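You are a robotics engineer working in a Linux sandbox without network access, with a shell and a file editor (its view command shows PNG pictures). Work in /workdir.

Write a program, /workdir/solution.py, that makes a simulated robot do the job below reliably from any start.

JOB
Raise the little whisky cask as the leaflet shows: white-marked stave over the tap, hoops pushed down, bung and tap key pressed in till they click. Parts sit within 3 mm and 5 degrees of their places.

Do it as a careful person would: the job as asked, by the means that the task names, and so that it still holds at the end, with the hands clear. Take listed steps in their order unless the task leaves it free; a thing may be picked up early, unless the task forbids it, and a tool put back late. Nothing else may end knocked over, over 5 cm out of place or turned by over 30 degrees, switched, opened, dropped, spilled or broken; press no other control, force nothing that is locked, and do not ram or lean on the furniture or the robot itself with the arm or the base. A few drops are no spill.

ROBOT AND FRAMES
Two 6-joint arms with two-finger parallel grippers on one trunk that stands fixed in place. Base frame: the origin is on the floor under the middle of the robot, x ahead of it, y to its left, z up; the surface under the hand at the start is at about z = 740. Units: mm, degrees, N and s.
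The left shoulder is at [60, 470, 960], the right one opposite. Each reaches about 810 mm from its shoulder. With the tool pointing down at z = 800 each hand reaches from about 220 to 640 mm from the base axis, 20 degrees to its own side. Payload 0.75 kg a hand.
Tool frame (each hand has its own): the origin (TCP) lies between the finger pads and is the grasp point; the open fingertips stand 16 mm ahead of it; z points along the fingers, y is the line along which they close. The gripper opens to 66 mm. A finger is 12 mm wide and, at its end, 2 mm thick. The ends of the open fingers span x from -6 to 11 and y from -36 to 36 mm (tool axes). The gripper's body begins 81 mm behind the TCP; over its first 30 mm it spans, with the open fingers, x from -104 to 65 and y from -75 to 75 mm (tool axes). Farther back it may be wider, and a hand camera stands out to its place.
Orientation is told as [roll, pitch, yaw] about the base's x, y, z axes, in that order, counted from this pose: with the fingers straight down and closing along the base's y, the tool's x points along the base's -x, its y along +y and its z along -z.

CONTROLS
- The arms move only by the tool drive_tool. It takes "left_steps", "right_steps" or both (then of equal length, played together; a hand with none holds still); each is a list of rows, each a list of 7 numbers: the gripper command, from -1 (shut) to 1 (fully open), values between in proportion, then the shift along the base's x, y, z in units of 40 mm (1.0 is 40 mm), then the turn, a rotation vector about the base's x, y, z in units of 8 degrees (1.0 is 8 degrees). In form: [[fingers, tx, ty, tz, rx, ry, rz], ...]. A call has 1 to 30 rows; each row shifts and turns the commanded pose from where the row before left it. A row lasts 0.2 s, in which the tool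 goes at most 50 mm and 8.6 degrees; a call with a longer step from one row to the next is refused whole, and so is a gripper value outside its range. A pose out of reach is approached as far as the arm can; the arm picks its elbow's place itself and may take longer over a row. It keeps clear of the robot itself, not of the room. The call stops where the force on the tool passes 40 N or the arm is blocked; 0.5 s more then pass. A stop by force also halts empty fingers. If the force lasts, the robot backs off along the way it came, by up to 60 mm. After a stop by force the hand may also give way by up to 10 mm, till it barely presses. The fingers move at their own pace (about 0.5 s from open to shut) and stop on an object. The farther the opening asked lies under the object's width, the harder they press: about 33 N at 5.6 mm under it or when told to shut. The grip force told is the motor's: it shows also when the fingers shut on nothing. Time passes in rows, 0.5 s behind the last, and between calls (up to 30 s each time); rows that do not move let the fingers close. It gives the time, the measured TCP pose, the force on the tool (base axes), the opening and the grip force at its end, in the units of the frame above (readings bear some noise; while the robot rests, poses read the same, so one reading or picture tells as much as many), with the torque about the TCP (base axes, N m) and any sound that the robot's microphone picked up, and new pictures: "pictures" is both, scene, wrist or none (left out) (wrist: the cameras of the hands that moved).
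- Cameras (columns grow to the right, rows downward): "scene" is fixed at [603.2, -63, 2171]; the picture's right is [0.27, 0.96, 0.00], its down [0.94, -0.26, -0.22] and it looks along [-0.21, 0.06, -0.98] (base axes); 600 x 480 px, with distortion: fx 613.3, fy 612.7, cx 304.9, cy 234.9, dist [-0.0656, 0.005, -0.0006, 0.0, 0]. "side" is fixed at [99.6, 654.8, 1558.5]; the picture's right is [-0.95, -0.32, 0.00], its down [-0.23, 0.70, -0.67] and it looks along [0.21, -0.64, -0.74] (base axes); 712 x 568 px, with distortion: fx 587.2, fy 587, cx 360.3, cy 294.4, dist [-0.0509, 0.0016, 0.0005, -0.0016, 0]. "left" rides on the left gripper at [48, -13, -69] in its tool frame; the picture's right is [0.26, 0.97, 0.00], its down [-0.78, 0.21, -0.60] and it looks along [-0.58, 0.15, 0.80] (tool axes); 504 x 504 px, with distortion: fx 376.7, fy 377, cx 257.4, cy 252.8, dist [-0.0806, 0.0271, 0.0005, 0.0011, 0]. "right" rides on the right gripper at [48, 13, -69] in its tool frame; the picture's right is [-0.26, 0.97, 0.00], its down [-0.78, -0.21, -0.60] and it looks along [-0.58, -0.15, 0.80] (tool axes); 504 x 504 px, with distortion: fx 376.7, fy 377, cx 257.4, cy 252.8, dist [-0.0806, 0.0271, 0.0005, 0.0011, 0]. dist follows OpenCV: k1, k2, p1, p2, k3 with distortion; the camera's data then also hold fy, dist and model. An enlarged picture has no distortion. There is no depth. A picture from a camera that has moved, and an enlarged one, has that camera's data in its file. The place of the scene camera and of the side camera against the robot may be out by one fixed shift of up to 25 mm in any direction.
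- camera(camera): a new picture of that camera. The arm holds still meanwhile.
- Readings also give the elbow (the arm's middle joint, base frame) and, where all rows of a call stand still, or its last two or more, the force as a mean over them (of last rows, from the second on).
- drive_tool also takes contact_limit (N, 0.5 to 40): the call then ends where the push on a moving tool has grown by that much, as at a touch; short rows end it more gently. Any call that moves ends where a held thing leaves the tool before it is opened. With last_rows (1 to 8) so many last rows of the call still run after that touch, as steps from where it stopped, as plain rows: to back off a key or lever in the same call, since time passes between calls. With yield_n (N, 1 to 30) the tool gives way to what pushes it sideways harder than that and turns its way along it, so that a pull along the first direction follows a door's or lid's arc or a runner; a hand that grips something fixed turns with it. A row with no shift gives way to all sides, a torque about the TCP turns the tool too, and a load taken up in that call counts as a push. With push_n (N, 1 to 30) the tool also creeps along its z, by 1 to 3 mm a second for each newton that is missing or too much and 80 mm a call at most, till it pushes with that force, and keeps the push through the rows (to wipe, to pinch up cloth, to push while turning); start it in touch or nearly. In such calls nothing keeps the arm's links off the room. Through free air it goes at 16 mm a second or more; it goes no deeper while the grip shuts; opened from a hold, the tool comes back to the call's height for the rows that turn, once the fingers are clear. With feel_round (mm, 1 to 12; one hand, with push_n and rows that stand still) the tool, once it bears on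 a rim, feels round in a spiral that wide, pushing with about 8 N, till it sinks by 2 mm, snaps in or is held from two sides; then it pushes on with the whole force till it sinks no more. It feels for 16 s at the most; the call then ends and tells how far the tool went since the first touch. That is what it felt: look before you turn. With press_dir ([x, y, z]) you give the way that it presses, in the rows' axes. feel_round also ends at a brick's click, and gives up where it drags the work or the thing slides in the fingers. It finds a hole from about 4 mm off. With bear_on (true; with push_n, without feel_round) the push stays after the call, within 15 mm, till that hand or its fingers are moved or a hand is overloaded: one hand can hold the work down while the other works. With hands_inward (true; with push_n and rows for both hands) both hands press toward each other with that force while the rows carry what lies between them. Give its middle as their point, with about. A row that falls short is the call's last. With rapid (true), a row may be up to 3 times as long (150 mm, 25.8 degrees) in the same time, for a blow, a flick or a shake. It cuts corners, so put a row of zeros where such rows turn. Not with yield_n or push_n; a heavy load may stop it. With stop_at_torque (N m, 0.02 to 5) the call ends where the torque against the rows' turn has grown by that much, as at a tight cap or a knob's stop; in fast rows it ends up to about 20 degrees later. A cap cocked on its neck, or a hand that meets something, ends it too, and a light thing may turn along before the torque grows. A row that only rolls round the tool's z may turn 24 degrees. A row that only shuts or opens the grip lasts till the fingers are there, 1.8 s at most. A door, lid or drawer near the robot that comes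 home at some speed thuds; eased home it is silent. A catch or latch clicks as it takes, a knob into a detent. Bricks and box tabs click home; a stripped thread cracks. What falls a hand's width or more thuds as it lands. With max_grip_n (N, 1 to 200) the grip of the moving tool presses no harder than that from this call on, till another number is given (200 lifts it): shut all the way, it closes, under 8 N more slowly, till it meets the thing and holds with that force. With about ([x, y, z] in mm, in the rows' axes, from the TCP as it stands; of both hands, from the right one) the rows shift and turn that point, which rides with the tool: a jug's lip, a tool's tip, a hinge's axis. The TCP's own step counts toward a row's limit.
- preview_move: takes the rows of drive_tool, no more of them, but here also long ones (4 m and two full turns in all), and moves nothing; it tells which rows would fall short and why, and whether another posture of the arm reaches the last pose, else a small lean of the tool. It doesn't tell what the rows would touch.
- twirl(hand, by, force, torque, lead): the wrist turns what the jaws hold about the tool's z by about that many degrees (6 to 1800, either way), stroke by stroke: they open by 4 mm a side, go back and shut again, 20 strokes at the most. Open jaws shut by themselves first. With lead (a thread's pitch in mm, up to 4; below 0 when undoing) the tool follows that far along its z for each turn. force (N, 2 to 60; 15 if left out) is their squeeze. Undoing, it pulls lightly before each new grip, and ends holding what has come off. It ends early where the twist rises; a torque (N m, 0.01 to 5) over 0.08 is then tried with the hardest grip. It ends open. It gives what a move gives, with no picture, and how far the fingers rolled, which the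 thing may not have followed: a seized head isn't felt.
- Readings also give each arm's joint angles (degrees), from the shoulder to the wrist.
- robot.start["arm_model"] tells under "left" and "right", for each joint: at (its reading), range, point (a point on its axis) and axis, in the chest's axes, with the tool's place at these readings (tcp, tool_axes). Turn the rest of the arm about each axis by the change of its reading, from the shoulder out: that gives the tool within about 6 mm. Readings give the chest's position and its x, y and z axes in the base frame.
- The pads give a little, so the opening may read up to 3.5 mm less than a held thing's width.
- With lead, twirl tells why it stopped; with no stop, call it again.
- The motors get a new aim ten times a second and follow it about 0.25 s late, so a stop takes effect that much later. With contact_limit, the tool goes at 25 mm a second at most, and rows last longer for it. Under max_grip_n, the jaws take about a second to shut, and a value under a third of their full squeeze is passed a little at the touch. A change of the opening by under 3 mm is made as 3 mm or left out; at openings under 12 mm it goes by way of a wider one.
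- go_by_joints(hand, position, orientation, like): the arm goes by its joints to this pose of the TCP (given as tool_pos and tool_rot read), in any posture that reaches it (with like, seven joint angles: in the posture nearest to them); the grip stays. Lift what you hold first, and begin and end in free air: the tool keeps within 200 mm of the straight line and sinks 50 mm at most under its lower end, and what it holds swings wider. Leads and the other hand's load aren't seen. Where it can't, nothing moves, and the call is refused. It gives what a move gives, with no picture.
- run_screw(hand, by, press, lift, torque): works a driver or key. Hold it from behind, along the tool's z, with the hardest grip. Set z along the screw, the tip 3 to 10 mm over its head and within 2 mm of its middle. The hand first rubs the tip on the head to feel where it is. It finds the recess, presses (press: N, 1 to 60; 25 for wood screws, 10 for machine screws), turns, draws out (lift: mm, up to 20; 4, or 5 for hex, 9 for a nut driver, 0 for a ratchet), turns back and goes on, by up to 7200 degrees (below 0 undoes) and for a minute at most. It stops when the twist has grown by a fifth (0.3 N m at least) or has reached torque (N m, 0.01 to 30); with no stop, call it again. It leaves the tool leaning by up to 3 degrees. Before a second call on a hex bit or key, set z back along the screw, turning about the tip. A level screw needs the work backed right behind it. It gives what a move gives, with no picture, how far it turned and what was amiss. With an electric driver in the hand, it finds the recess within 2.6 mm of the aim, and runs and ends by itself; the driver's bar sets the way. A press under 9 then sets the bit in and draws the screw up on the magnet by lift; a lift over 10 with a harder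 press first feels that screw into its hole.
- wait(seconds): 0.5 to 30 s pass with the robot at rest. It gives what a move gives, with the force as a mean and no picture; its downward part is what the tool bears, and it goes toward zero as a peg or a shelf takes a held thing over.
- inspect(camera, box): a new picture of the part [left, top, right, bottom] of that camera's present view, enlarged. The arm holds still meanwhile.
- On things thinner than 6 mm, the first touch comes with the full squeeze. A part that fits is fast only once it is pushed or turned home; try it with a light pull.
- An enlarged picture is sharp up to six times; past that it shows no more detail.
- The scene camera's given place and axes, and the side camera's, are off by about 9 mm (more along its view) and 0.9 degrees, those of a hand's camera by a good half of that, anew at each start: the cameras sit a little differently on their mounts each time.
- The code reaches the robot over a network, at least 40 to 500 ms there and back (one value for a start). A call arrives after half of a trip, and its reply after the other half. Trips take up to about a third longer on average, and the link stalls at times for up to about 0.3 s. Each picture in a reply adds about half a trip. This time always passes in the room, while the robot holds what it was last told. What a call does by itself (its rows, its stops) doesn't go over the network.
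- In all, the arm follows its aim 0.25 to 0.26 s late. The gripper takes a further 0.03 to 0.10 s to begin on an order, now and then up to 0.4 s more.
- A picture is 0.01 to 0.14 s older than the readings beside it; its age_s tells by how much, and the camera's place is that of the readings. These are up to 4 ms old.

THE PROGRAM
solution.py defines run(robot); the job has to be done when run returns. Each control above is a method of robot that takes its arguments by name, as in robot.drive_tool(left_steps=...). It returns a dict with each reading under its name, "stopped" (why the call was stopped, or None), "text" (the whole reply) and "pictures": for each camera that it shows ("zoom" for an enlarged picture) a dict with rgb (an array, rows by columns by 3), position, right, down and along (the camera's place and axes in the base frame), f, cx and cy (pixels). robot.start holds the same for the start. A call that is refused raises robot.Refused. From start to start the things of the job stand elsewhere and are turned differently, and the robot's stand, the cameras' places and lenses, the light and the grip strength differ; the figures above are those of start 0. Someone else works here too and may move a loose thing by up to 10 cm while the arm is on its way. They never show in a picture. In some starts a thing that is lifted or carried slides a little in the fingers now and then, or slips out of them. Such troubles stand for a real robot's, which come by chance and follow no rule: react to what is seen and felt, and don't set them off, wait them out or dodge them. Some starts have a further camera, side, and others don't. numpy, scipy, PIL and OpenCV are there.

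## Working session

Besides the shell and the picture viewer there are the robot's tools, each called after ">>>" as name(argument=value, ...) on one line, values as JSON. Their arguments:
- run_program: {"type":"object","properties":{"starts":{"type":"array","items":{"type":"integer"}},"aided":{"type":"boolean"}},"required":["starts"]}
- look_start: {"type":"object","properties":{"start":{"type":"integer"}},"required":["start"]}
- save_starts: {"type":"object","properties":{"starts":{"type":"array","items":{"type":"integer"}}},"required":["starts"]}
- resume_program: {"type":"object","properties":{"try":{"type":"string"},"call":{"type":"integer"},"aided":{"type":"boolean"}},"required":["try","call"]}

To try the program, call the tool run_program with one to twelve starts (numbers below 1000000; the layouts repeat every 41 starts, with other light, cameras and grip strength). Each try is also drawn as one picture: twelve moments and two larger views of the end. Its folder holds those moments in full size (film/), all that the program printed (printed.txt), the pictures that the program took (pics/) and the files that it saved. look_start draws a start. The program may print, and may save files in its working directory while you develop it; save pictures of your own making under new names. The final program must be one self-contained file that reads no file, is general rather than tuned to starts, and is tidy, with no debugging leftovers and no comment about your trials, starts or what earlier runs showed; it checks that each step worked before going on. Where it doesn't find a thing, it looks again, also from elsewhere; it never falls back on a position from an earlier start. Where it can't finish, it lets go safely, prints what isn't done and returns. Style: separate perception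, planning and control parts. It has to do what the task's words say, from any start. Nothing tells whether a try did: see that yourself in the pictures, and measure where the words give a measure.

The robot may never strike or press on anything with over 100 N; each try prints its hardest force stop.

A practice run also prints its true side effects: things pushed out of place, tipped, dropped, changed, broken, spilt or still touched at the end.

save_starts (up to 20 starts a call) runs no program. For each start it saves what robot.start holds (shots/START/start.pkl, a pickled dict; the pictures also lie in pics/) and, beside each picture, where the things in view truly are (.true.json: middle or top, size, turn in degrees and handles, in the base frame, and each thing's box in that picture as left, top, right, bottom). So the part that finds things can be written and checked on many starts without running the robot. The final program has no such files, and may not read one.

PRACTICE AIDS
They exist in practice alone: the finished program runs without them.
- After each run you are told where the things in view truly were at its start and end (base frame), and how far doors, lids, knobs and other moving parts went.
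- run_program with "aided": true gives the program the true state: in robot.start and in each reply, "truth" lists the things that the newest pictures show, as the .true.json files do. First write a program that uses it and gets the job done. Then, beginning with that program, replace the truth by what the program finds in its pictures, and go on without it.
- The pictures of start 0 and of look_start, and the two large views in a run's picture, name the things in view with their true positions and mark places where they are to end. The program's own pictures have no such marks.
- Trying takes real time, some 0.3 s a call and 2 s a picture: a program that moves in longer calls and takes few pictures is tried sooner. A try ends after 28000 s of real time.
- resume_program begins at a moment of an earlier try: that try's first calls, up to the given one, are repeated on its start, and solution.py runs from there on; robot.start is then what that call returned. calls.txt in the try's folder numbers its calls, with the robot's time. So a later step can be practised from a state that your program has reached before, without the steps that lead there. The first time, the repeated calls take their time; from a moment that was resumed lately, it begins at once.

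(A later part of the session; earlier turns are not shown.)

```bash
cd /workdir && cat src/70_job.py
```

```text
# ======================================================================================
# The job
# ======================================================================================

class Cooper:
    def __init__(self, robot):
        self.world = World(robot.start)
        self.hands = {arm: Hand(robot, self.world, arm) for arm in self.world.arms}
        for arm, hand in self.hands.items():
            hand.partner = self.hands[self.world.other(arm)]
        self.lookout = Lookout(self.world, list(self.hands.values()))
        self.marked, self.order = None, []
        world = self.world
        self.to_do = [("finding the cask's stand", self.get_bearings), ("finding the parts", self.find_parts),
                      ("raising the staves", self.raise_staves), ("closing the ring", self.close_ring)]
        self.to_do += [("fitting the " + hoop.name, functools.partial(self.fit_hoop, hoop)) for hoop in world.hoops]
        self.to_do += [("pressing in the " + thing.name, functools.partial(self.press_in, thing))
                       for thing in (world.lid, world.bung, world.key)]

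    def get_bearings(self):
        for hand in self.hands.values():
            hand.find_the_bench()
        shots = [shot for hand in reversed(self.hands.values()) for shot in hand.calibrate()]
        self.marked = max(self.world.staves, key=lambda stave: whiteness(shots, stave))
        foot = find_leaflet(shots)
        if foot is not None:
            self.world.leaflet = leaflet_solid(LEAFLET_WIDTH + 30).placed(foot)

    def find_parts(self):
        world = self.world
        self.lookout.search_table([world.lid, *world.hoops, world.bung, world.key], world.arms[0].tool.t)
        self.order = stave_order(world, self.marked)

    def set_down(self, hand, station):
        """Bring the held thing to a station, with a look at the grip before each try."""
        thing = hand.arm.held
        hand.reach(station.above[0] @ hand.arm.grip)
        for misses in range(6):
            hand.feel()
            if not self.lookout.check_grip(hand) and thing.shape in HOOPS:
                raise Mishap(f"the {thing.name} does not show in the fingers")
            way = varied(self.world, thing, station, misses)
            if hand.lower(way):
                return
            hand.lift(way)
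        raise Mishap(f"the {thing.name} does not go down")

    def transfer(self, thing, move):
        """Take a thing and put it at the move's end; if that fails, put it back."""
        hand, thing.pose = self.hands[move.arm], move.start.pose
        try:
            hand.take(thing, move.grip)
            hand.lift(move.start)
            self.set_down(hand, move.end)
        except Mishap:
            with contextlib.suppress(Mishap):
                if move.arm.held:
                    hand.feel()
                    hand.reach(move.start.above[0] @ move.arm.grip)
                    hand.lower(move.start)
            raise
        finally:
            hand.let_go(move.grip.opening)

    def bring(self, thing, anew=False):
        """Carry a thing to its home, move by move, and see where it is after each."""
        if thing.pose is None:
            self.lookout.find(thing, thing.home)
        for _ in range(9):
            if thing.has_arrived() and not anew:
                return
            moves, anew = route_home(self.world, thing, self.world.arms), False
            if not moves:
                self.lookout.find(thing, thing.pose)
                raise Mishap(f"the {thing.name} is out of reach")
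            move = moves[0]
            try:
                self.transfer(thing, move)
            except Mishap as mishap:
                print("Trying again:", mishap)
                self.lookout.find(thing, move.start.pose, move.end.pose)
            else:
                if thing.shape is not STAVE or not self.look_after_stave(self.hands[move.arm], thing):
                    self.lookout.find(thing, move.end.pose, move.start.pose)
        raise Mishap(f"the {thing.name} did not get to its place")

    def look_after_stave(self, hand, stave):
        """See how a stave and its neighbours stand once it is let go; False if it does not show."""
        shots = [hand.look()]
        for other in self.world.staves:
            if other is not stave and other.pose and length(other.pose.t - stave.pose.t) < 45:
                self.lookout.update(shots, other)
        return self.lookout.update(shots, stave)

    def lean_in(self, staves):
        """Push those of the staves onto the liner that stand off it; whether there were any."""
        loose = [stave for stave in staves if stave.stands_off() > 2.5]
        for stave in loose:
            push = leaning_push(self.world, stave)
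            if push is None:
                self.bring(stave, anew=True)
            else:
                self.hands[push.arm].push_in(push)
                stave.pose = stave.home
        return bool(loose)

    def raise_staves(self):
        raised = []
        for stave, place in self.order:
            stave.home = stave_seat(place)
            self.bring(stave)
            raised.append(stave)
            with contextlib.suppress(Mishap):
                self.lean_in(raised)

    def close_ring(self):
        staves = self.world.staves
        for _ in range(4):
            self.lookout.measure_ring(staves)
            astray = [stave for stave in staves if not stave.has_arrived()]
            for stave in astray:
                self.bring(stave)
            if not self.lean_in(staves) and not astray:
                return
        raise Mishap("not all staves lean on the liner")

    def fit_hoop(self, hoop):
        """Drop the hoop over the staves, then drive it down from its highest side, again and again."""
        futile = []
        for _ in range(16):
            self.bring(hoop, anew=len(futile) % 2 == 1 and hoop.over_the_staves().max() > -0.5)
            push = None if hoop.is_home() else driving_push(self.world, hoop, futile)
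            if push is None:
                break
            before = hoop.pose
            self.hands[push.arm].push_down(push)
            self.lookout.find(hoop, before)
            futile = futile + [push] if length(before.step_to(hoop.pose)[2:5]) < 1 else []
        if not hoop.is_home(2.6, 4.6):
            raise Mishap(f"the {hoop.name} does not go down to its place")

    def press_in(self, thing):
        """Set a thing in its hole, then take it anew from above and press it home."""
        for force in (30, 34, 36, 36, 36):
            self.bring(thing)
            if thing.is_home() and (thing.clicked or thing.shape is LID):
                return
            move = pressing_move(self.world, thing)
            if move is None:
                raise Mishap(f"no hand gets to the {thing.name}")
            hand, thing.pose = self.hands[move.arm], move.start.pose
            try:
                hand.take(thing, move.grip)
                hand.press_home(move.end.pose, force)
            finally:
                hand.let_go(move.grip.opening)
            self.lookout.find(thing, thing.pose)
        raise Mishap(f"the {thing.name} does not go home")

    def work(self):
        setbacks = 0
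        while self.to_do:
            try:
                self.to_do[0][1]()
                del self.to_do[0]
                setbacks = 0
            except Mishap as mishap:
                setbacks += 1
                if setbacks == 3:
                    print(f"Stopped, as {mishap}. Not done: {', '.join(name for name, _ in self.to_do)}.")
                    break
        for hand in self.hands.values():
            with contextlib.suppress(Mishap):
                hand.move(PARKED)


def run(robot):
    Cooper(robot).work()
```

```bash
cd /workdir && cat src/67_lookout.py src/40_things.py src/25_world.py
```

```text
# ======================================================================================
# Control: taking the cameras to where they see things
# ======================================================================================

class Lookout:
    def __init__(self, world, hands):
        self.world, self.hands = world, hands

    def view(self, points, distances, elevations, without=(), dislike=lambda eyes: 0):
        """A shot of these points by the empty hand that has the better view."""
        options = []
        for hand in self.hands:
            if not hand.arm.held:
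                busy = hand.partner.arm.held is not None
                solids = self.world.solids(without) + (hand.partner.arm.solids() if busy else [])
                options.append((*best_view(hand.room(shy=busy), points, solids, distances, elevations, dislike), hand))
        _, q, hand = min(options, key=lambda option: option[0])
        if q is None:
            raise Mishap("no camera gets a view")
        hand.move(q)
        hand.servo.open_to(66)
        return hand.look()

    def two_views(self, points, distances, elevations, without=(), earlier=()):
        """Shots of these points from sides that lie well apart, and not from where the earlier ones were taken."""
        shots, centre = [], points.mean(0)

        def dislike(eyes):
            return (sum(900 * unit(eyes[:, :2] - centre[:2]) @ unit(shot.pose.t[:2] - centre[:2]) for shot in shots)
                    + sameness(eyes, [*shots, *earlier]))

        for _ in range(2):
            shots.append(self.view(points, distances, elevations, without, dislike))
        return shots

    def check_grip(self, hand):
        """See with both cameras how the held thing sits in the fingers; False if it does not show there."""
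        arm, thing = hand.arm, hand.arm.held
        shots = [hand.look()]

        def dislike(eyes):
            return (1200 * (1 - np.abs(unit(eyes - thing.centre) @ arm.tool.R[:, 0 if thing.shape in HOOPS else 1]))
                    + sameness(eyes, shots[-1:]))

        for _ in range(2):
            with contextlib.suppress(Mishap):
                shots.append(self.view(thing.pose(thing.shape.skin[::3]), view_distances(thing.shape), (10, 25, 40, 55), [thing], dislike))
            sighting = in_the_fingers(shots, arm, self.world.solids([thing]))
            if sighting.good:
                thing.pose, arm.grip = sighting.pose, sighting.pose.inverse() @ arm.tool
                return True
        return False

    def measure(self, thing):
        """Look from two sides, and if need be from two more, where a thing is believed to rest; False if it is not there."""
        elevations, shots = (55, 70, 85) if thing.on_table else (20, 30, 45), ()
        for _ in range(2):
            shots = self.two_views(thing.pose(thing.shape.skin[::3]), view_distances(thing.shape), elevations, [thing], shots)
            if self.update(shots, thing):
                return True
        return False

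    def measure_ring(self, staves):
        """Look down on the staves in the groove; the ones that could be made out."""
        shots = self.two_views(circle(50, CASK_TOP + 1, 12)[:, :3], (210, 250, 300), (50, 62))
        return [stave for stave in staves if self.update(shots, stave)]

    def update(self, shots, thing):
        sighting = at_rest(shots, thing, self.world.solids([thing]))
        if sighting.good:
            thing.pose = sighting.pose
        return sighting.good

    def search_table(self, things, near):
        """Look over the table, always where there is most hope, till these things are found."""
        for thing in things:
            thing.pose = None
        spots = table_grid(20) + 8 * EZ
        spots = spots[np.min([solid.gap(spots) for solid in self.world.solids()], axis=0) > 10]
        hope, patches, shots = np.exp(-np.linalg.norm(spots - near, axis=1) / 400), cdist(spots, spots) < 130, []
        for _ in range(30):
            missing = [thing for thing in things if thing.pose is None]
            if not missing:
                break
            patch = patches[(patches @ hope).argmax()]
            patch = patch & (hope > 0.4 * hope[patch].max())
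            hope[patch] *= 0.5
            with contextlib.suppress(Mishap):
                shot = self.view(spots[patch][::3], (300, 350, 400, 450), (55, 70, 85), dislike=lambda eyes: sameness(eyes, shots))
                shots.append(shot)
                self.pick_out(shot, missing)
                hope[shot.shows(spots[:, None] + circle(18, 0, 4)[:, :3]).all(1) & (cdist(spots, [shot.pose.t])[:, 0] < 480)
                     & unhidden(spots, shot.pose.t, self.world.solids(self.world.loose) + shot.blockers, 6)] *= 0.1

    def pick_out(self, shot, things):
        """Whatever in this shot looks like one of the things gets a closer look."""
        for thing in things:
            others = self.world.solids()
            guesses = scan_table(shot, thing.shape, others) if thing.pose is None else []
            likely = best_of(on_the_table([shot], thing.shape, guess, others, 3) for guess in guesses)
            if likely.quality > 0.42 and likely.contrast > 0.3:
                points = likely.pose(thing.shape.skin[::3])
                closer = self.view(points, view_distances(thing.shape), (55, 70, 85), dislike=lambda eyes: sameness(eyes, [shot]))
                rivals = [rival for rival in things if rival.pose is None and (rival is thing or {rival.shape, thing.shape} <= {*HOOPS})]
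                found = {rival: best_of(on_the_table([closer], rival.shape, guess, others, 4)
                                        for guess in [likely.pose] + scan_table(closer, rival.shape, others)
                                        if length(guess.t - likely.pose.t) < 60) for rival in rivals}
                best = max(found, key=lambda rival: found[rival].quality)
                if found[best].quality > 0.6 and found[best].count > 45 and found[best].contrast > 0.35:
                    best.pose = found[best].pose

    def find(self, thing, *poses):
        """Find a resting thing: in one of the poses in which it may be, or else somewhere on the table."""
        for pose in poses:
            thing.pose = pose
            if self.measure(thing):
                return
        self.search_table([thing], poses[0].t)
        if thing.pose is None:
            raise Mishap(f"the {thing.name} was not found")




# ======================================================================================
# Perception: where the loose things are
# ======================================================================================

class Sighting:
    """A pose read from pictures; support is the share that was found of the count of edges expected there."""

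    def __init__(self, pose, support=0.0, count=0, contrast=1.0):
        self.pose, self.support, self.count, self.contrast = pose, support, count, contrast
        self.quality = support - min(0.6 * (1 - contrast), 0.2)
        self.merit = (self.quality - 0.25) * np.sqrt(count)
        self.good = self.quality > 0.5 and self.merit > 1.8


def shifts(*directions):
    return np.array([np.r_[direction, 0, 0, 0] for direction in directions], float)


def swing(axis, pivot=(0, 0, 0)):
    """A turn about an axis through a pivot, as a motion about the origin."""
    return np.r_[np.cross(pivot, axis) * RAD, axis][None]


def match(shots, shape, guess, others, motions, spread, trials=()):
    """Fit a shape near a guess.  Motions are in its own frame; trials are mixes of them to start from."""
    motions = np.c_[motions[:, :3] @ guess.R.T, motions[:, 3:] @ guess.R.T]
    step = np.zeros(len(motions))
    if len(trials):
        trials, scores = np.pad(trials, ((0, 0), (0, len(motions) - trials.shape[1]))), np.zeros(len(trials))
        for shot in shots:
            edges = seen_edges(shot, [(shape, guess)], others, clipped=False)
            own = moved_edges(guess.inverse(), edges[::1 + len(edges) // 90])
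            scores += edge_scores(shot, own, guess.moved(trials @ motions), 2.0)[0]
        step = trials[np.argmax(scores - 0.01 * np.abs(scores).max() * np.linalg.norm(trials / spread, axis=1))]
    for reaches in ((5, 4), (3, 2)):
        pose = guess.moved(step @ motions)
        views = [(shot, moved_edges(guess @ pose.inverse(), seen_edges(shot, [(shape, pose)], others))) for shot in shots]
        fit = fit_edges(views, guess.t, spread, reaches, motions, step)
        step = fit.step
    return Sighting(guess.moved(step @ motions), fit.support, fit.count)


def best_of(sightings):
    return max(sightings, key=lambda sighting: sighting.merit, default=Sighting(None))


def share_on(shot, points, mask):
    """For many groups of points: the share that is in view, and the share of those that falls on the mask."""
    shown = shot.shows(points)
    columns, rows = np.moveaxis(np.clip(shot.project(points), 0, shot.size - 1).astype(int), -1, 0)
    return shown.mean(1), (shown * mask[rows, columns]).sum(1) / np.maximum(shown.sum(1), 1)


def likely_spots(shot, shape, rest, others):
    """The spots on the table at which something of about this size covers the cloth."""
    skin = rest(shape.skin)
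    level, radius = skin[:, 2].mean(), np.linalg.norm(skin[:, :2], axis=1).max()
    is_ring = shape.is_round(rest) and radius > 40
    core, slack = (circle(radius, level, 10), 7) if is_ring else (circle(3, level, 3), 1)
    spots = table_grid(3 if radius > 40 else 2)
    spots = spots[np.linalg.norm(spots - shot.pose.t, axis=1) < 560]
    shown, filled = share_on(shot, spots[:, None] + core[:, :3], cv2.dilate(shot.off_cloth, np.ones((slack, slack), np.uint8)))
    spots = spots[(shown > 0.45) & (filled > 0.8)]
    spots = spots[share_on(shot, spots[:, None] + circle(radius + 12, level, 12)[:, :3], shot.off_cloth * shot.over_table)[1] < 0.65]
    spots = spots[np.min([solid.gap(spots + 10 * EZ) for solid in others], axis=0) > 0]
    return spots if is_ring else spots[unhidden(spots + level * EZ, shot.pose.t, [*others, *shot.blockers], 3)]


@functools.cache
def aspect(shape, rest, yaw, elevation):
    """Some of the edges that a resting shape, turned by yaw, shows to an eye that lies toward +x."""
    eye = (standing(0, 0, 0, yaw) @ rest).local(about_y(-elevation) @ (300 * EX))
    edges = shape.edges(eye)
    edges = edges[unhidden(edges[:, :3], eye, shape.solids)]
    return edges[::1 + len(edges) // 70]


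def scan_table(shot, shape, others, count=3):
    """The poses in which a shape most likely lies on the table, going by one picture."""
    tried = []
    for rest in shape.rests:
        spots = likely_spots(shot, shape, rest, others)
        x, y, z = unit(shot.pose.t - spots).T
        azimuths, elevations = np.arctan2(y, x) / RAD, np.round(np.arcsin(z) / RAD, -1)
        yaws = range(0, 360, 360 if shape.is_round(rest) else 4 if shape is STAVE else 12)
        for yaw, elevation in itertools.product(yaws, set(elevations)):
            poses = Pose(about_z(azimuths + yaw), spots)[elevations == elevation] @ rest
            edges = aspect(shape, rest, yaw, elevation)
            scores, shown = edge_scores(shot, edges, poses, 2.0)
            tried.append((scores / np.maximum(shown, 0.7 * len(edges)), poses.R, poses.t))
    if not tried:
        return []
    scores, R, t = map(np.concatenate, zip(*tried))
    return [Pose(R[best], t[best]) for best in peaks(scores, np.c_[t, 12 * R[:, :, 2], 40 * R[:, 2]], 12, count) if scores[best] > 0.15]


def find_leaflet(shots):
    """The pose of the leaflet's foot, from where the cloth ends; None if that is not clear."""
    half = LEAFLET_WIDTH / 2
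    paper = line((5, -half, 0), (5, half, 0), 24)[:, :3]
    cloth = np.vstack([paper[1::2] - 10 * EX, grid([5], np.outer((-1, 1), half + np.array([8, 22, 36])).ravel(), [0])])
    area, votes = grid(np.arange(150, 370, 2), np.arange(-450, 450, 2), [0]), 0
    for shot in shots:
        shown = shot.shows(area) & unhidden(area, shot.pose.t, shot.blockers)
        bare = shot.sample(shot.oddness, shot.project(area).reshape(110, 450, 2)) < 0.025
        votes = votes + shown.reshape(110, 450) * np.where(bare, -2, 1)
    x, y, yaw = grid(np.arange(200, 315, 3), span(180, 8), span(9, 0.75)).T
    poses = Pose(about_z(yaw), np.c_[x, y, 0 * x])
    on_paper, on_cloth = (np.sign(votes)[tuple(((poses(points)[..., :2] - (150, -450)) // 2).astype(int).T)].mean(0)
                          for points in (paper, cloth))
    scores = on_paper - on_cloth
    return poses[scores.argmax()] if scores.max() > 1.3 else None


def contrast(shots, shape, pose, others):
    """Near 1 if the shape's silhouette differs from the cloth and the cloth shows round it."""
    inside, around = [], []
    clouds = [pose(solid.corners) for solid in shape.solids]
    for shot in shots:
        pixels = np.argwhere(shot.silhouette(clouds, 5) & (shot.free > 0) & shot.over_table)
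        pixels = pixels[::1 + len(pixels) // 2000]
        if len(pixels):
            clear = tuple(pixels[unhidden(shot.on_level(pixels[:, ::-1], 1), shot.pose.t, [*others, *shot.blockers], 1)].T)
            inside += shot.off_cloth[clear][shot.silhouette(clouds)[clear]].tolist()
            around += shot.off_cloth[clear][~shot.silhouette(clouds, 2)[clear]].tolist()
    return np.mean(inside) - np.mean(around) if inside and around else 0.0


def on_the_table(shots, shape, guess, others, doubt):
    """A thing on the table, looked for within doubt (mm) of a guess."""
    x, y, up = guess.R
    middle = shape.skin.mean(0)
    motions = np.vstack([shifts(x, y), swing(up, middle), shifts(up), swing(x, middle), swing(y, middle)])
    is_round, step = shape.is_round(guess), max(0.7, doubt / 9)
    trials = grid(span(doubt, step), span(doubt, step), [0] if is_round else span(12, 3))
    found = match([shot.by_hue if shape is KEY else shot for shot in shots], shape, guess, others, motions,
                  (doubt, doubt, 0.01 if is_round else 8, 0.4, 0.2, 0.2), trials)
    return Sighting(found.pose, found.support, found.count, contrast(shots, shape, found.pose, others))


IN_GROOVE = np.vstack([shifts(EX), swing(EX), shifts(EZ, EY), swing(EZ), swing(EY)])


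def stave_in_groove(shots, place, others):
    """A stave at its place may lean on the liner as it should, stand upright, lean out, or sit on the rim."""
    spread, trials = (3, 0.6, 0.4, 0.6, 2, 0.15), grid(span(4, 1), span(1, 0.33))
    seated = match(shots, STAVE, stave_seat(place), others, IN_GROOVE, spread, grid(span(4, 1)))
    if seated.support > 0.72 and seated.good:
        return seated
    guesses = [stave_seat(place, 0, 0.5, lean) for lean in (2.5, 0, -3.5, -7)] + [stave_seat(place, BASE.RIM - BASE.FLOOR, 5, 7.5)]
    other = best_of(match(shots, STAVE, guess, others, IN_GROOVE, spread, trials) for guess in guesses)
    return other if other.support > seated.support + 0.12 and other.merit > seated.merit else seated


def stave_in_slot(shots, guess, others):
    return match(shots, STAVE, guess, others, IN_GROOVE, (0.7, 1.0, 0.3, 0.5, 1.5, 0.2), grid(span(1, 1), span(6, 0.33)))


def on_the_cask(shots, thing, others):
    """A thing at its home, or held up over it, perhaps askew."""
    shape, home = thing.shape, thing.home
    motions = np.vstack([shifts(EZ), swing(EX), swing(EY), swing(EZ), shifts(EX, EY)])
    spread = (4, 5, 5, 8 if shape is KEY else 0.01, 1.5, 1.5)

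    def fit(guess, tilt):
        trials = grid(span(5, 1), span(tilt, 1.5), span(tilt, 1.5), span(15 if shape is KEY else 0, 3))
        return match(shots, shape, guess, others, motions, spread, trials)

    heights = np.arange(0, CASK_TOP + 5 - home.t[2] if shape in HOOPS else 17, 8)
    found = best_of(fit(home.shifted(height * EZ), 9 if shape in HOOPS or shape is LID else 0) for height in heights)
    if shape in HOOPS and found.support < 0.78:
        askew = [Pose(turn(12 * np.cross(EZ, low)), home.t + height * EZ + 2 * low)
                 for low in map(heading, range(0, 360, 45)) for height in (9, 19)]
        found = best_of([found] + [fit(guess, 6) for guess in askew])
    found = best_of([found, fit(found.pose, 1.5)])
    found.pose = max(alike(shape, found.pose), key=lambda pose: pose.R[:, 0] @ thing.pose.R[:, 0])
    return found


def at_rest(shots, thing, others):
    """A resting thing, looked for about where it is believed to be."""
    if thing.on_table:
        return on_the_table(shots, thing.shape, thing.pose, others, 6)
    if thing.shape is not STAVE:
        return on_the_cask(shots, thing, others)
    place = groove_place(thing.pose)
    return stave_in_slot(shots, thing.pose, others) if place is None else stave_in_groove(shots, place, others)


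def whiteness(shots, stave):
    """How pale a stave's top is; wood has far less blue than red."""
    top = stave.pose([(x, 0, STAVE.LENGTH) for x in (-6, 0, 6)])
    hues = [shot.sample(shot.hue, shot.project(top)).mean(0) for shot in shots
            if shot.shows(top).all() and unhidden(top, shot.pose.t, shot.blockers).all()]
    return np.median([hue[2] / hue[0] for hue in hues] or [0])


def in_the_fingers(shots, arm, others):
    """A held thing may have slid along the pads and swung between them; a hoop also droops."""
    x, y, z = arm.grip.R.T
    pad, shape = arm.grip(PAD), arm.held.shape
    lever = np.linalg.norm(shape.skin - pad, axis=1).max()
    droops = shape in HOOPS
    motions = np.vstack([swing(y, pad), shifts(x, z), swing(x, pad), swing(z, pad), shifts(y)])
    spread = (6, 3, 3, 5 if droops else 0.7, 3 if droops else 1.5, 0.6)
    swings = span(15, min(3, 100 / lever))
    if droops:
        trials = grid(span(3, 1.5), [0], [0], span(10, 1)), grid(swings, [0], span(3, 1.5), span(10, 1), span(4, 1))
    else:
        trials = grid(swings), grid(swings, span(6, 1.2), span(6, 1.2))
    swung, slid = (match(shots, shape, arm.held.pose, others, motions, spread, some) for some in trials)
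    return slid if slid.support > swung.support + 0.04 else swung

# ======================================================================================
# What is known of the bench and the arms
# ======================================================================================
# The bench's frame has its origin on the table under the cask's axis; the tap points along -x.

BASE_POSE = standing(0, 0, 0, 180)
RACK_POSE = standing(11.0, 135.9, 0)
HOLDER_POSE = standing(-15.6, -305.6, 0)
FIXTURES = [(BASE, BASE_POSE), (RACK, RACK_POSE), (HOLDER, HOLDER_POSE)]
FIXTURE_SOLIDS = [solid.placed(pose) for shape, pose in FIXTURES for solid in shape.solids]
TABLE_CORNER = np.array([-196.0, -366.0])
LOOSE_LAYER = block(-900, 900, -900, 900, -200, 42)
KEEP_OUT = [block(-160, 700, 395, 1200, 0, 150), block(120, 700, -500, -315, 365, 560), block(420, 900, -900, 1200, 0, 900)]
PLATE = block(-500, 117, -700, 700, -400, -126.5)
LEAFLET_WIDTH = 425.0
LIMB = drum(45, -30, 330, sides=8)
BALLS_PER_LIMB = 7
ARM_BASE_RADIUS = 130.0
LEAN = 5.0
CASK_TOP = 202.3


def stave_seat(place, lift=0.0, out=0.0, lean=LEAN):
    """A stave's pose at one of the twelve places, counted from the tap; lift goes along the liner."""
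    inner_edge = Pose(about_x(-lean), (0, -BASE.FOOT_APOTHEM - out + lift * np.tan(LEAN * RAD), BASE.FLOOR + lift))
    return standing(0, 0, 0, 270 + 30 * place) @ inner_edge @ Pose(t=(0, -STAVE.THICKNESS / 2, 0))


def leaflet_solid(width):
    return Solid([(x, y, z) for y in (-width / 2, width / 2) for x, z in ((-6, 0), (150, 330), (300, 330), (300, 0))])


def alike(shape, pose):
    """The poses that look the same as this one."""
    return [pose @ Pose(about_z(angle)) for angle in range(0, 360, shape.period)]


def table_grid(spacing):
    return grid(np.arange(-200, 265, spacing), np.arange(-372, 405, spacing), [0])


def cask_radius(z):
    return 66.03 - (z - BASE.FLOOR) * np.tan(LEAN * RAD)


def groove_place(pose):
    """The place at which a stave with this pose stands, or None if it is not at the groove."""
    if length(pose.t[:2]) < 80 and pose.t[2] > 50 and pose.R[2, 2] > 0.9:
        return round((azimuth_of(pose.t) - 180) / 30) % 12
    return None


class Thing:
    """A loose part and the pose in which it is to end.  Its pose is None while nobody knows where it is."""

    def __init__(self, name, shape, home=None, pose=None):
        self.name, self.shape, self.home, self.pose = name, shape, home, pose
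        self.sure, self.clicked = pose is not None, False

    @property
    def centre(self):
        return self.pose(self.shape.skin.mean(0))

    @property
    def on_table(self):
        return self.centre[2] < 45

    def has_arrived(self):
        """Whether it is at its home, but for being pushed the last of the way."""
        offset = self.home.local(self.pose.t)
        if self.shape is STAVE:
            return groove_place(self.pose) is not None and abs(offset[0]) < 3.5 and length(offset[1:]) < 5
        if self.shape in HOOPS:
            rim = self.over_the_staves()
            return length(offset[:2]) < 12 and not self.on_table and rim.mean() < -0.8 and rim.max() < 1.5
        return length(offset[:2]) < 4 and abs(offset[2]) < (3 if self.shape is LID else 14) and self.pose.R[2, 2] > 0.98

    def over_the_staves(self):
        """How high points of a hoop's lower edge are over the staves' tops."""
        return self.pose(circle(self.shape.radius, 0, 12)[:, :3])[:, 2] - CASK_TOP

    def stands_off(self):
        """How far a stave's upper part is from the liner."""
        return STAVE.CHEST[1] - self.home.local(self.pose(STAVE.CHEST))[1]

    def is_home(self, height=1.5, angle=3.3):
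        """Whether it sits at its place, with something to spare."""
        offset = self.home.inverse() @ self.pose
        twist = abs(wrap(azimuth_of(offset.R[:, 0]), 180)) if self.shape is KEY else 0
        return self.has_arrived() and offset.t[2] < height and max(twist, angle_between(offset.R[:, 2], EZ)) < angle

    def solids(self):
        return [] if self.pose is None else [solid.placed(self.pose) for solid in self.shape.solids]


class Arm:
    """One arm: its readings, what it holds, and the calibration that turns readings into true poses."""

    def __init__(self, hand, start):
        self.hand, self.chain = hand, Chain(hand, start)
        self.offsets, self.mount, self.stand = np.zeros(6), Pose(), standing(-400, 0, -TABLE)
        self.held, self.grip = None, None
        self.read(start)

    def read(self, reply):
        told = self.chain.joints_of(reply[self.hand + "_joint angles"])
        pose = pose_from_reading(reply[self.hand + "_tool_pos"], reply[self.hand + "_tool_rot"])
        J, weights = self.chain.jacobian(told), np.array([0.1, 0.1, 0.1, 1, 1, 1])
        self.q = told + np.linalg.solve(J.T * weights @ J + np.eye(6), J.T * weights @ self.chain.tool(told).step_to(pose))
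        self.width = reply[self.hand + "_gripper_width"]
        if self.held:
            self.held.pose = self.tool @ self.grip.inverse()

    @property
    def tool(self):
        return self.tool_at(self.q)

    def tool_at(self, q):
        return self.stand @ self.chain.tool(q + self.offsets)

    def jacobian(self, point=(0, 0, 0)):
        """The step over the bench of a point of the tool's frame, for one degree of each joint."""
        return np.kron(np.eye(2), self.stand.R) @ self.chain.jacobian(self.q + self.offsets, self.stand.local(self.tool(point)))

    def joints_for(self, tool, spare=0.0):
        """The readings that go with a tool pose; not numbers unless all joints have that much to spare."""
        q = self.chain.solve(self.stand.inverse() @ tool) - self.offsets
        usable = ((q > JOINT_LOW + spare) & (q < JOINT_HIGH - spare)).all(-1, keepdims=True)
        return np.where(usable, q, np.nan)

    def balls(self, q, width, load=()):
        """Centres and radii of balls that stand for the arm, the hand and points that it carries."""
        tool, joints, _ = self.chain.links(q + self.offsets)
        hand = np.vstack([hand_balls(round(width)), np.c_[np.reshape(load, (-1, 3)), np.zeros(len(load))]])
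        share = np.linspace(0, 1, BALLS_PER_LIMB)[:, None]
        limbs = [joints[..., [a], :] * (1 - share) + joints[..., [a + 1], :] * share for a in (1, 2)]
        centres = np.concatenate([tool(hand[:, :3])] + limbs, -2)
        return self.stand(centres), np.r_[hand[:, 3], np.full(2 * BALLS_PER_LIMB, 42.0)]

    def solids(self):
        """The hand and the limbs, as far as they hide things."""
        joints = self.stand(self.chain.links(self.q + self.offsets)[1])
        limbs = [LIMB.placed(Pose(axes_from(joints[a + 1] - joints[a], (0.1, 1, 0.2)), joints[a])) for a in (1, 2)]
        return limbs + [solid.placed(self.tool) for solid in hand_solids(round(self.width))]


class World:
    """The arms and the parts.  A grip is the tool's pose in the frame of the thing it holds."""

    def __init__(self, start):
        self.arms = [Arm(hand, start) for hand in HANDS]
        self.staves = [Thing("stave", STAVE, pose=RACK_POSE @ RACK.slot(index)) for index in range(12)]
        self.hoops = [Thing(size + " hoop", shape, standing(0, 0, z))
                      for size, shape, z in zip(("large", "medium", "small"), HOOPS, (95.7, 135.7, 175.5))]
        self.lid = Thing("lid", LID, standing(0, 0, CASK_TOP - LID.UNDERSIDE))
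        self.bung = Thing("bung", BUNG, self.lid.home.shifted((LID.TOP - BUNG.SHANK + 1.2) * EZ))
        self.key = Thing("tap key", KEY, standing(-BASE.TAP_X, 0, BASE.TAP_TOP - KEY.SHANK, 90))
        self.loose = self.hoops + [self.lid, self.bung, self.key]
        self.things = self.staves + self.loose
        self.leaflet = leaflet_solid(720).placed(standing(215, 0, 0))

    def other(self, arm):
        return self.arms[1 - self.arms.index(arm)]

    def shoulders(self):
        return np.array([arm.stand(arm.chain.shoulder) for arm in self.arms])

    def solids(self, without=()):
        left, right = self.shoulders()
        plate = PLATE.placed(Pose(axes_from(EZ, left - right), (left + right) / 2))
        parts = [solid for thing in self.things if thing not in without for solid in thing.solids()]
        return FIXTURE_SOLIDS + [plate, self.leaflet] + parts
```

```bash
cd /workdir && cat src/55_routes.py src/65_hands.py
```

```text
# ======================================================================================
# Planning: grips, and routes from station to station
# ======================================================================================

FINGER_FACE = np.vstack([np.linspace((8, 0, 16.4), (17.6, 0, -31), 100), np.linspace((-1.7, 0, 16.4), (-18.9, 0, -31), 100)])

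Grip = collections.namedtuple("Grip", "pose width opening cost")


def pinches(edge, up, across, tilts, bite, width, opening, cost=0.0):
    """Grips that close along across over an edge.  The fingers lean by each tilt and reach bite below the edge."""
    along, grips = np.cross(across, up), []
    for tilt, side in itertools.product(tilts, (1, -1)):
        R = axes_from(turn(across * tilt) @ -up, side * across)
        heights, offsets = FINGER_FACE @ R.T @ up, FINGER_FACE @ R.T @ along
        touching = offsets[heights < heights.min() + bite]
        origin = edge - up * (heights.min() + bite) - along * (touching.min() + touching.max()) / 2
        grips.append(Grip(Pose(R, origin), width, opening, cost + 0.6 * (tilt / 60) ** 2))
    return grips


@functools.cache
def grips_for(shape):
    """The ways to hold a shape; a grip's pose is the tool's in the shape's frame."""
    if shape is STAVE:
        bites = (14, 20, 0), (10.5, 18, 0.4), (7.5, 16, 1.0)
        spots = [(0, span(65, 5))] + [(x, np.r_[-65:-34:5, 35:66:5]) for x in (-3.5, 3.5)]
        by_top = [pinches((x, 0, STAVE.LENGTH), EZ, EY, tilts, bite, STAVE.THICKNESS, opening, cost + abs(x) / 10)
                  for bite, opening, cost in bites for x, tilts in spots]
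        by_edges = [pinches((0, 4.5 * side, 124), side * EY, EX, (-40, 0, 40), 7.5, 28, 42, 3) for side in (-1, 1)]
        return sum(by_top + by_edges, [])
    if shape is LID:
        return pinches(LID.TOP * EZ, EZ, EY, span(50, 10), 13.5, 2 * LID.COLLAR, 48)
    if shape is BUNG:
        head = (BUNG.SHANK + BUNG.BEVEL) / 2 * EZ
        spots = (BUNG.TOP * EZ, EZ, 13.5, 0), (head + BUNG.RADIUS * EX, EX, 20, 1)
        return [grip for (edge, up, bite, cost), (opening, more) in itertools.product(spots, ((44, 0), (35, 1)))
                for grip in pinches(edge, up, EY, span(50, 10), bite, 2 * BUNG.RADIUS, opening, cost + more)]
    if shape is KEY:
        up = KEY.rests[0].R[2]
        lying = [pinches(KEY.middle + KEY.THICKNESS / 2 * EY, up, EX, (-40, -20, 0, 20, 30, 35, 38, 41, 44, 47, 49), 7.5,
                         KEY.WIDTH, opening, cost) for opening, cost in ((52, 0), (43, 1))]
        by_shank = pinches((0, 5, 10), up, EX, span(45, 15), 11, 10, 22, 2)
        by_ends = pinches((0, 0, KEY.TOP / 2), up, np.cross(EX, up), span(45, 15), 7, KEY.TOP, 48, 4)
        return sum(lying, []) + by_shank + by_ends + pinches(KEY.TOP * EZ, EZ, EX, span(45, 5), 12, KEY.WIDTH, 52)
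    up, outward = turn(-LEAN * EY) @ EZ, turn(-LEAN * EY) @ EX
    return pinches((shape.top_radius, 0, shape.HEIGHT), up, outward, span(50, 10), 6.5 if shape is HOOPS[-1] else 8.5, shape.WALL, 14)


def seated(grip, meant):
    """A grip once the pads have squared and centred the thing; along them it stays as it was."""
    step = Pose().step_to(meant.inverse() @ grip)
    return meant @ Pose().moved(step * (1, 0, 1, 0, 1, 0))


class Station:
    """Where a thing can be let go: its poses on the way there, first in free air and then in touch."""

    def __init__(self, above, down):
        self.above, self.down, self.way, self.pose = above, down, above + down, down[-1]


def groove_station(place, pose=None):
    lift = 40 if place == 0 else 21
    down = [stave_seat(place, lift, -2, 3), stave_seat(place, 0, -2, 3), stave_seat(place)] if pose is None else [pose]
    return Station([stave_seat(place, lift, 13, 3), stave_seat(place, lift, 3, 3)], down)


def stations_at(shape, pose):
    """The stations for a thing that rests in this pose, one for each of its symmetries."""
    if shape is STAVE and groove_place(pose) is not None:
        return [groove_station(groove_place(pose), pose)]
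    over_cask = shape in HOOPS and length(pose.t[:2]) < 60
    lift = max(52, CASK_TOP + 25 - pose.t[2]) if over_cask else 52
    return [Station([same.shifted(lift * EZ)], [same]) for same in alike(shape, pose)]


def home_stations(thing):
    """The stations from which a thing gets to its home."""
    def station(pose):
        if thing.shape in HOOPS:
            pose = Pose(pose.R, (0, 0, CASK_TOP - 3.3))
            return Station([pose.shifted(26 * EZ), pose.shifted(8 * EZ)], [pose])
        depth = {LID: LID.UNDERSIDE, BUNG: BUNG.SHANK, KEY: KEY.SHANK}[thing.shape]
        poses = [pose.shifted((depth + height) * EZ) for height in (20, 4, -7.5)]
        return Station(poses[:2], poses[2:])

    if thing.shape is STAVE:
        return [groove_station(groove_place(thing.home))]
    return [station(pose) for pose in alike(thing.shape, thing.home)]


def varied(world, thing, station, misses):
    """A station's way after so many misses.  A stave keeps off its neighbours, and if need be shoulders them aside."""
    along, inward, _ = station.pose.R.T
    place = groove_place(station.pose) if thing.shape is STAVE else None
    if place is None:
        shift = 2 * heading(90 * misses) * (misses > 1)
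        return Station(*([pose.shifted(shift) for pose in poses] for poses in (station.above, station.down)))
    neighbours = {groove_place(other.pose): other.pose for other in world.staves if other.pose and other is not thing}
    aside = np.mean([stave_seat(k).local(neighbours[k % 12].t)[0] if k % 12 in neighbours else 3 * (k - place)
                     for k in (place - 1, place + 1)])
    sway = np.array([0, 1, -1, 0] if misses else [0]) * (1.5 + 0.5 * misses) * (-1) ** misses
    touching = [station.down[0].shifted((aside + x) * along + min(misses, 1.5) * inward) for x in sway]
    return Station([pose.shifted(aside * along) for pose in station.above], touching + station.down[1:])


def standoff(tool):
    """Where the empty hand waits, wide open, before it goes in to this pose."""
    back = tool.shifted(-22 * tool.R[..., 2])
    return back.shifted(np.maximum(tool.t[..., 2] + 30 - back.t[..., 2], 62 - back(FINGERTIP)[..., 2])[..., None] * EZ)


def strain(q):
    """A cost for postures near the joints' limits."""
    return (np.maximum(0, 1 - np.minimum(q - JOINT_LOW, JOINT_HIGH - q) / 25) ** 2).sum(-1)


@functools.cache
def grip_table(shape):
    poses, *numbers = zip(*grips_for(shape))
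    return Pose.stack(poses), *np.array(numbers, float)


def grip_costs(arm, shape, station, solids):
    """What each grip costs this arm at a station: infinite if out of reach or without room."""
    poses, widths, openings, costs = grip_table(shape)
    tools = [pose @ poses for pose in station.way]
    waiting = standoff(tools[-1])
    halfway = Pose(waiting.R, (waiting.t + 2 * tools[-1].t) / 3)
    postures = arm.joints_for(Pose.stack([*tools, halfway, waiting]), 4)
    flatness = np.maximum(waiting.R[:, 2, 2] + np.cos(65 * RAD), 0)
    costs = np.nan_to_num(costs / 2 + 0.4 * strain(postures).max(0) + 12 * flatness, nan=np.inf)
    for width, opening in set(zip(widths, openings)):
        least = np.where(np.isfinite(costs) & (widths == width) & (openings == opening), 8.0, np.nan)
        for stage, gap, less in ((-3, opening, 0), (-3, width, -0.5), (-2, opening, 0), (-1, 66, 3), (0, width, 2)):
            some = np.flatnonzero(least > 0.7)
            if len(some):
                least[some] = np.minimum(least[some], Room(arm, solids, gap).at(postures[stage, some], 8, tips_on_table=True) - less)
        costs += np.where(least <= 0.7, np.inf, 0.1 * np.fmax(4 - least, 0) ** 2)
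    return costs


Move = collections.namedtuple("Move", "arm grip start end")


def cheapest_route(arms, shape, starts, relays, goals, costs_at):
    """(cost, moves) from a start to a goal, by way of relays if need be.  Each of them is a list of stations."""
    stops = [starts, *relays, goals]
    tables = [np.array([[costs_at(arm, station) for arm in arms] for station in stop]) for stop in stops]
    least = np.array([table.min(0).ravel() for table in tables])
    pairs = least[:, None] + least[None]
    total, previous = dijkstra(pairs.min(2) + 2, indices=0, return_predecessors=True)
    here, moves = len(stops) - 1, []
    while previous[here] >= 0:
        arm, grip = divmod(pairs[previous[here], here].argmin(), len(grips_for(shape)))
        start, end = (stops[k][tables[k][:, arm, grip].argmin()] for k in (previous[here], here))
        moves.insert(0, Move(arms[arm], grips_for(shape)[grip], start, end))
        here = previous[here]
    return total[-1], moves


def table_relays(world, thing):
    """Free spots on the table, handy for both arms, where a thing can be laid down to be taken anew."""
    rest = max(thing.shape.rests, key=lambda rest: rest.R[2] @ thing.pose.R[2])
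    radius = max(np.linalg.norm(rest(thing.shape.skin)[:, :2], axis=1).max(), 42)
    spots = grid(np.arange(radius - 185, 232 - radius, 8), np.arange(radius - 350, 390 - radius, 8), [0])
    for solid in world.solids([thing]):
        spots = spots[solid.gap(spots + solid.centre * EZ) > radius + 8]
    spots = spots[sorted(set(peaks(-cdist(spots, world.shoulders()).max(1), spots, 70, 7)))] if len(spots) else spots
    yaws = [0] if thing.shape.is_round(rest) else range(0, 360, 30)
    return [stations_at(thing.shape, standing(*spot, yaw) @ rest) for spot in spots for yaw in yaws]


def upright_relays(world, stave):
    """The free places in the groove and slots in the rack."""
    taken = np.array([other.pose.t for other in world.staves if other.pose is not None] + [stave_seat(0).t])
    stations = [groove_station(place) for place in range(12)]
    stations += [stations_at(STAVE, RACK_POSE @ RACK.slot(index))[0] for index in range(12) if stave.pose.R[2, 2] < 0.9]
    return [[station] for station in stations if cdist([station.pose.t], taken).min() > 18]


def route_home(world, thing, arms):
    """The moves that bring a thing from where it rests to its home."""
    solids = world.solids([thing]) + ([] if thing.on_table else [LOOSE_LAYER])
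    costs_at = functools.cache(lambda arm, station: grip_costs(arm, thing.shape, station, solids))
    starts, goals = stations_at(thing.shape, thing.pose), home_stations(thing)
    relays = upright_relays(world, thing) if thing.shape is STAVE else []
    cost, moves = cheapest_route(arms, thing.shape, starts, relays, goals, costs_at)
    if cost > 5 and thing.on_table:
        cost, moves = cheapest_route(arms, thing.shape, starts, relays + table_relays(world, thing), goals, costs_at)
    return moves


def pressing_move(world, thing):
    """The arm, the grip and the way round in which a thing that stands in its hole is best pressed home."""
    solids, options = world.solids([thing]) + [LOOSE_LAYER], []
    slants = 8 * (1 + grip_table(thing.shape)[0].R[:, 2, 2])
    for start, arm in itertools.product(stations_at(thing.shape, thing.pose), world.arms):
        home = max(alike(thing.shape, thing.home), key=lambda pose: pose.R[:, 0] @ start.pose.R[:, 0])
        end = Station([start.pose], [home])
        costs = grip_costs(arm, thing.shape, end, solids) + slants
        options.append((costs.min(), Move(arm, grips_for(thing.shape)[costs.argmin()], start, end)))
    cost, move = min(options, key=lambda option: option[0])
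    return move if np.isfinite(cost) else None


def stave_order(world, marked):
    """The (stave, place) pairs in an order in which the arms can reach them all.

    The ring is taken apart in thought, the handiest place first, and raised the other way round.
    """
    arms = world.arms
    slots = {stations_at(STAVE, stave.pose)[0]: stave for stave in world.staves if stave is not marked}
    at_slots = {(arm, station): grip_costs(arm, STAVE, station, world.solids([stave]))
                for station, stave in slots.items() for arm in arms}
    for costs in at_slots.values():
        costs += 0.007 * np.isfinite(costs).sum()
    grooves, filled, order = [groove_station(place) for place in range(12)], set(range(12)), []

    @functools.cache
    def at_groove(arm, place, neighbours):
        solids = world.solids() + [STAVE.solids[0].placed(stave_seat(other)) for other in neighbours]
        return grip_costs(arm, STAVE, grooves[place], solids)

    def costs_at(arm, station):
        if station in slots:
            return at_slots[arm, station]
        place = grooves.index(station)
        return at_groove(arm, place, frozenset(others & {(place + side) % 12 for side in (-1, 1)}))

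    for _ in range(11):
        options = []
        for place in filled - {0}:
            others = filled - {place}
            relays = [[grooves[free]] for free in range(12) if free not in filled]
            cost, moves = cheapest_route(arms, STAVE, list(slots), relays, [grooves[place]], costs_at)
            beside = sum((place + side) % 12 in others for side in (-1, 1))
            options.append((cost + 0.6 * (place < 6) + 0.3 * beside, place, moves))
        _, place, moves = min(options, key=lambda option: option[0])
        order.append((slots.pop(moves[0].start if moves else next(iter(slots))), place))
        filled.remove(place)
    return [(marked, 0)] + order[::-1]




# ======================================================================================
# Control: what one hand can do
# ======================================================================================

PARKED = np.array([0, -40, 110, 0, 85, 0.0])


class Hand:
    """An arm with its servo and its camera.  Every look at the bench also refines its calibration."""

    def __init__(self, robot, world, arm):
        self.world, self.arm, self.partner, self.width_held = world, arm, None, 0.0
        self.servo, self.calibration = Servo(robot, world, arm), Calibration(arm)
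        self.calibration.see_fingers(Shot(robot.start["pictures"][arm.hand]))

    def shoot(self):
        arm = self.arm
        self.servo.call("camera", camera=arm.hand)
        shot = Shot(self.servo.reply["pictures"][arm.hand])
        shot.pose, shot.blockers = arm.tool @ arm.mount, self.partner.arm.solids()
        cover_fingers(shot, arm.tool, arm.width)
        return shot

    def sight(self, shot):
        """Tie a shot to the bench by the things whose places are sure; False if too little shows."""
        sure = [(thing.shape, thing.pose) for thing in self.world.things if thing.sure]
        others = [solid for thing in self.world.things if not thing.sure for solid in thing.solids()]
        doubt = float(np.clip(self.calibration.doubt(self.arm.q)[0], 1.0, 12))
        told = shot.pose
        fit = locate_camera(shot, FIXTURES + sure, others, [doubt] * 3 + [doubt / 3] * 3, 50 if doubt > 2.5 else 8)
        if fit.support < 0.5 or (fit.support - 0.25) * np.sqrt(fit.count) < 3:
            shot.pose = told
            return False
        self.calibration.see_bench(shot.pose, fit.information)
        return True

    def look(self):
        shot = self.shoot()
        self.sight(shot)
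        return shot

    def room(self, shy=True):
        arm = self.arm
        load = arm.grip.local(arm.held.shape.skin) if arm.held else ()
        solids = self.world.solids([arm.held]) + [LOOSE_LAYER]
        return Room(arm, solids, arm.width, load, self.partner.arm if shy else None)

    def move(self, q, speed=170):
        """To a posture through free air; the other hand makes way if it has to."""
        if not np.isfinite(q).all():
            raise Mishap("a pose is out of reach")
        path = find_path(self.room(shy=False), self.arm.q, q)
        if path is None:
            raise Mishap("there is no free way")
        corners = [self.arm.q] + path
        passed = np.vstack([between(a, b, 25) for a, b in zip(corners, path)])
        if (self.room().at(passed, 25) < self.room(shy=False).at(passed, 25)).any():
            if not self.partner.arm.held and min(travel(self.partner.arm.q, PARKED), travel(q, PARKED)) > 60:
                self.partner.move(PARKED)
            path = find_path(self.room(), self.arm.q, q)
            if path is None:
                raise Mishap("the other arm is in the way")
        self.servo.go(path, speed)

    def reach(self, tool):
        self.move(self.arm.joints_for(tool))

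    def find_the_bench(self):
        """Look about from high over the table's near edge till the cask's stand shows."""
        arm = self.arm
        arm.stand = self.partner.arm.stand
        for x, y in ((0, 0), (-20, -130), (0, 140), (120, 40), (-70, 30), (80, -220), (60, 250), (0, -60), (0, 70)):
            postures = view_postures(arm, (x, y, 130), (350, 390, 430), (45, 55, 65, 75))
            tools = arm.chain.tool(postures)
            faults = np.maximum(TABLE + 380 - tools.t[:, 2], 0) + np.maximum(tools.t[:, 0] - 340, 0)
            costs = travel(postures, arm.q) + 50 * faults + 2000 * tools.R[:, 2, 2] + 3 * np.linalg.norm(arm.stand(tools.t) - (x, y, 130), axis=1)
            self.move(postures[costs.argmin()])
            shot = self.shoot()
            if len(self.calibration.mounts) < 3:
                self.calibration.see_fingers(Shot(self.servo.reply["pictures"][arm.hand]))
            shot.pose, shot.blockers = arm.tool @ arm.mount, []
            bench = find_bench(shot, self.world.staves)
            if bench is not None:
                arm.stand, shot.pose = bench.inverse() @ arm.stand, bench.inverse() @ shot.pose
                if self.sight(shot):
                    return
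        raise Mishap("the cask's stand was not found")

    def calibrate(self):
        """Look at the bench from the postures that the calibration knows least about; the shots taken."""
        arm, dice, shots = self.arm, np.random.default_rng(1), []
        for _ in range(14):
            postures = view_postures(arm, (10, 40, 120), (270, 340), (45, 60, 75))
            postures = postures[(arm.tool_at(postures).R[:, 2, 2] < -0.6) & (np.abs(postures[:, 3]) < 70)]
            postures = dice.permutation(postures)[:500]
            postures = postures[self.room(shy=False).at(postures) > 30]
            doubts = self.calibration.doubt(postures)
            if doubts.max() < 1.3:
                break
            ways = travel(postures, arm.q)
            self.move(postures[np.argmax(np.minimum(doubts, 6) * (ways > 200) / (1200 + ways))])
            shots.append(self.look())
        return shots

    def take(self, thing, grip):
        """Grip a thing where it rests, after a last look at it."""
        arm, servo = self.arm, self.servo
        servo.open_to(66)
        self.reach(standoff(thing.pose @ grip.pose))
        sighting = at_rest([self.look()], thing, self.world.solids([thing]))
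        if sighting.support > (0.6 if thing.on_table else 0.7) and sighting.count > 12:
            thing.pose = sighting.pose
        elif thing.on_table and sighting.count > 12 and sighting.support < 0.5:
            raise Mishap(f"the {thing.name} is no longer where it was")
        tool = thing.pose @ grip.pose
        servo.open_to(grip.opening)
        if thing.on_table:
            servo.line(tool.shifted(18 * EZ), 60)
            servo.settle(tool.shifted(18 * EZ), 1.2, [PAD], (1, 1, 0.2))
        servo.line(tool, 40)
        if length(arm.tool(PAD) - tool(PAD)) > 7:
            raise Mishap(f"the fingers do not get round the {thing.name}")
        servo.settle(tool, 1.0, [PAD, *grip.pose.local(thing.shape.marks[:1])], (1, 1, 0.9))
        servo.shut()
        thing.sure, self.width_held = False, grip.width
        arm.held, arm.grip = thing, seated(thing.pose.inverse() @ arm.tool, grip.pose)
        self.feel()

    def feel(self):
        """Make sure by the opening that the thing is between the fingers."""
        arm = self.arm
        if abs(arm.width - self.width_held + 1.5) > 3.5:
            name, arm.held = arm.held.name, None
            raise Mishap(f"the {name} is not in the fingers")

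    def carry(self, pose, speed):
        self.servo.line(pose @ self.arm.grip, speed)
        self.feel()

    def lift(self, station):
        for pose in station.above[::-1]:
            self.carry(pose, 50)

    def lower(self, station):
        """Bring the held thing down a station's way; False if something holds it up."""
        arm, thing = self.arm, self.arm.held
        marks = arm.grip.local(thing.shape.marks)
        for pose in station.above:
            self.carry(pose, 30)
            self.servo.settle(pose @ arm.grip, 0.9 if pose is station.above[-1] else 2, marks, (1, 1, 0.4))
        for pose in station.down:
            self.carry(pose.shifted(-1.2 * EZ), 30)
            if thing.pose.t[2] - pose.t[2] > 1.5:
                self.carry(pose.shifted(-2 * EZ), 30)
            if thing.pose.t[2] - pose.t[2] > 3.5:
                return False
        if thing.shape is HOOPS[-1] and not thing.on_table:
            self.servo.press(-14 * EZ, FINGERTIP, arm.tool(FINGERTIP)[2] - CASK_TOP - 0.5)
        return True

    def press_home(self, home, force):
        """Turn the held thing the right way round in its hole and press it down."""
        thing = self.arm.held
        upright = Pose(home.R, (*home.t[:2], thing.pose.t[2]))
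        if thing.shape is KEY and angle_between(home.R[:, 0], thing.pose.R[:, 0]) > 1.5:
            self.carry(upright, 20)
        self.servo.press(-force * EZ, PAD, upright.t[2] - home.t[2] + 5)
        thing.clicked |= self.servo.clicked

    def let_go(self, opening):
        arm, servo = self.arm, self.servo
        arm.held = None
        servo.open_to(max(opening, arm.width))
        self.back_off(standoff(arm.tool))
        servo.open_to(66)

    def back_off(self, tool):
        """In a straight line to this pose, or as near to it as the arm gets."""
        arm, servo = self.arm, self.servo
        if np.isfinite(arm.joints_for(tool)).all():
            servo.line(tool, 60)
        else:
            servo.go([arm.q + servo.toward(tool)], 60)

    @contextlib.contextmanager
    def beside_the_cask(self, push):
        """Bring the shut fingers near the pose of a push, and away again afterwards."""
        waiting = waiting_pose(push, push.tool)
        self.servo.shut()
        self.reach(waiting)
        try:
            yield
        finally:
            self.back_off(waiting)

    def push_in(self, push):
        with self.beside_the_cask(push):
            for way in (5, -push.depth):
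                self.servo.line(push.tool.shifted(way * push.outward), 25)

    def push_down(self, push):
        """Press on a hoop's rim.  Staves that stand over it guide the fingers' edge; else it has to miss their tops."""
        servo, tip = self.servo, push.tool.local(push.point)

        def press(inward):
            servo.press(-26 * EZ - inward * push.outward, tip, self.arm.tool(tip)[2] - push.point[2] + push.depth)

        with self.beside_the_cask(push):
            if push.point[2] < GUIDED_BELOW:
                servo.line(push.tool.shifted(4 * EZ + 3 * push.outward), 30)
                servo.settle(push.tool.shifted(4 * EZ + 3 * push.outward), 1.0, [tip], (0.3, 0.3, 1))
                servo.line(push.tool.shifted(3.5 * EZ - 2.5 * push.outward), 25)
                return press(7)
            above = push.tool.shifted(2.5 * EZ)
            for _ in range(4):
                servo.line(above, 30)
                servo.settle(above, 0.6, [tip], (1, 1, 0.4), tries=7)
                landing = (self.arm.tool(tip) - push.point) @ push.outward
                press(0)
                stop = self.arm.tool(tip)
                if push.kind == BY_END or abs(stop[2] - CASK_TOP) > 1.8:
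                    break
                out = max(landing, (stop - push.point) @ push.outward) + 1.0
                above = push.tool.shifted(out * push.outward + (stop[2] - push.point[2] + 3) * EZ)
```

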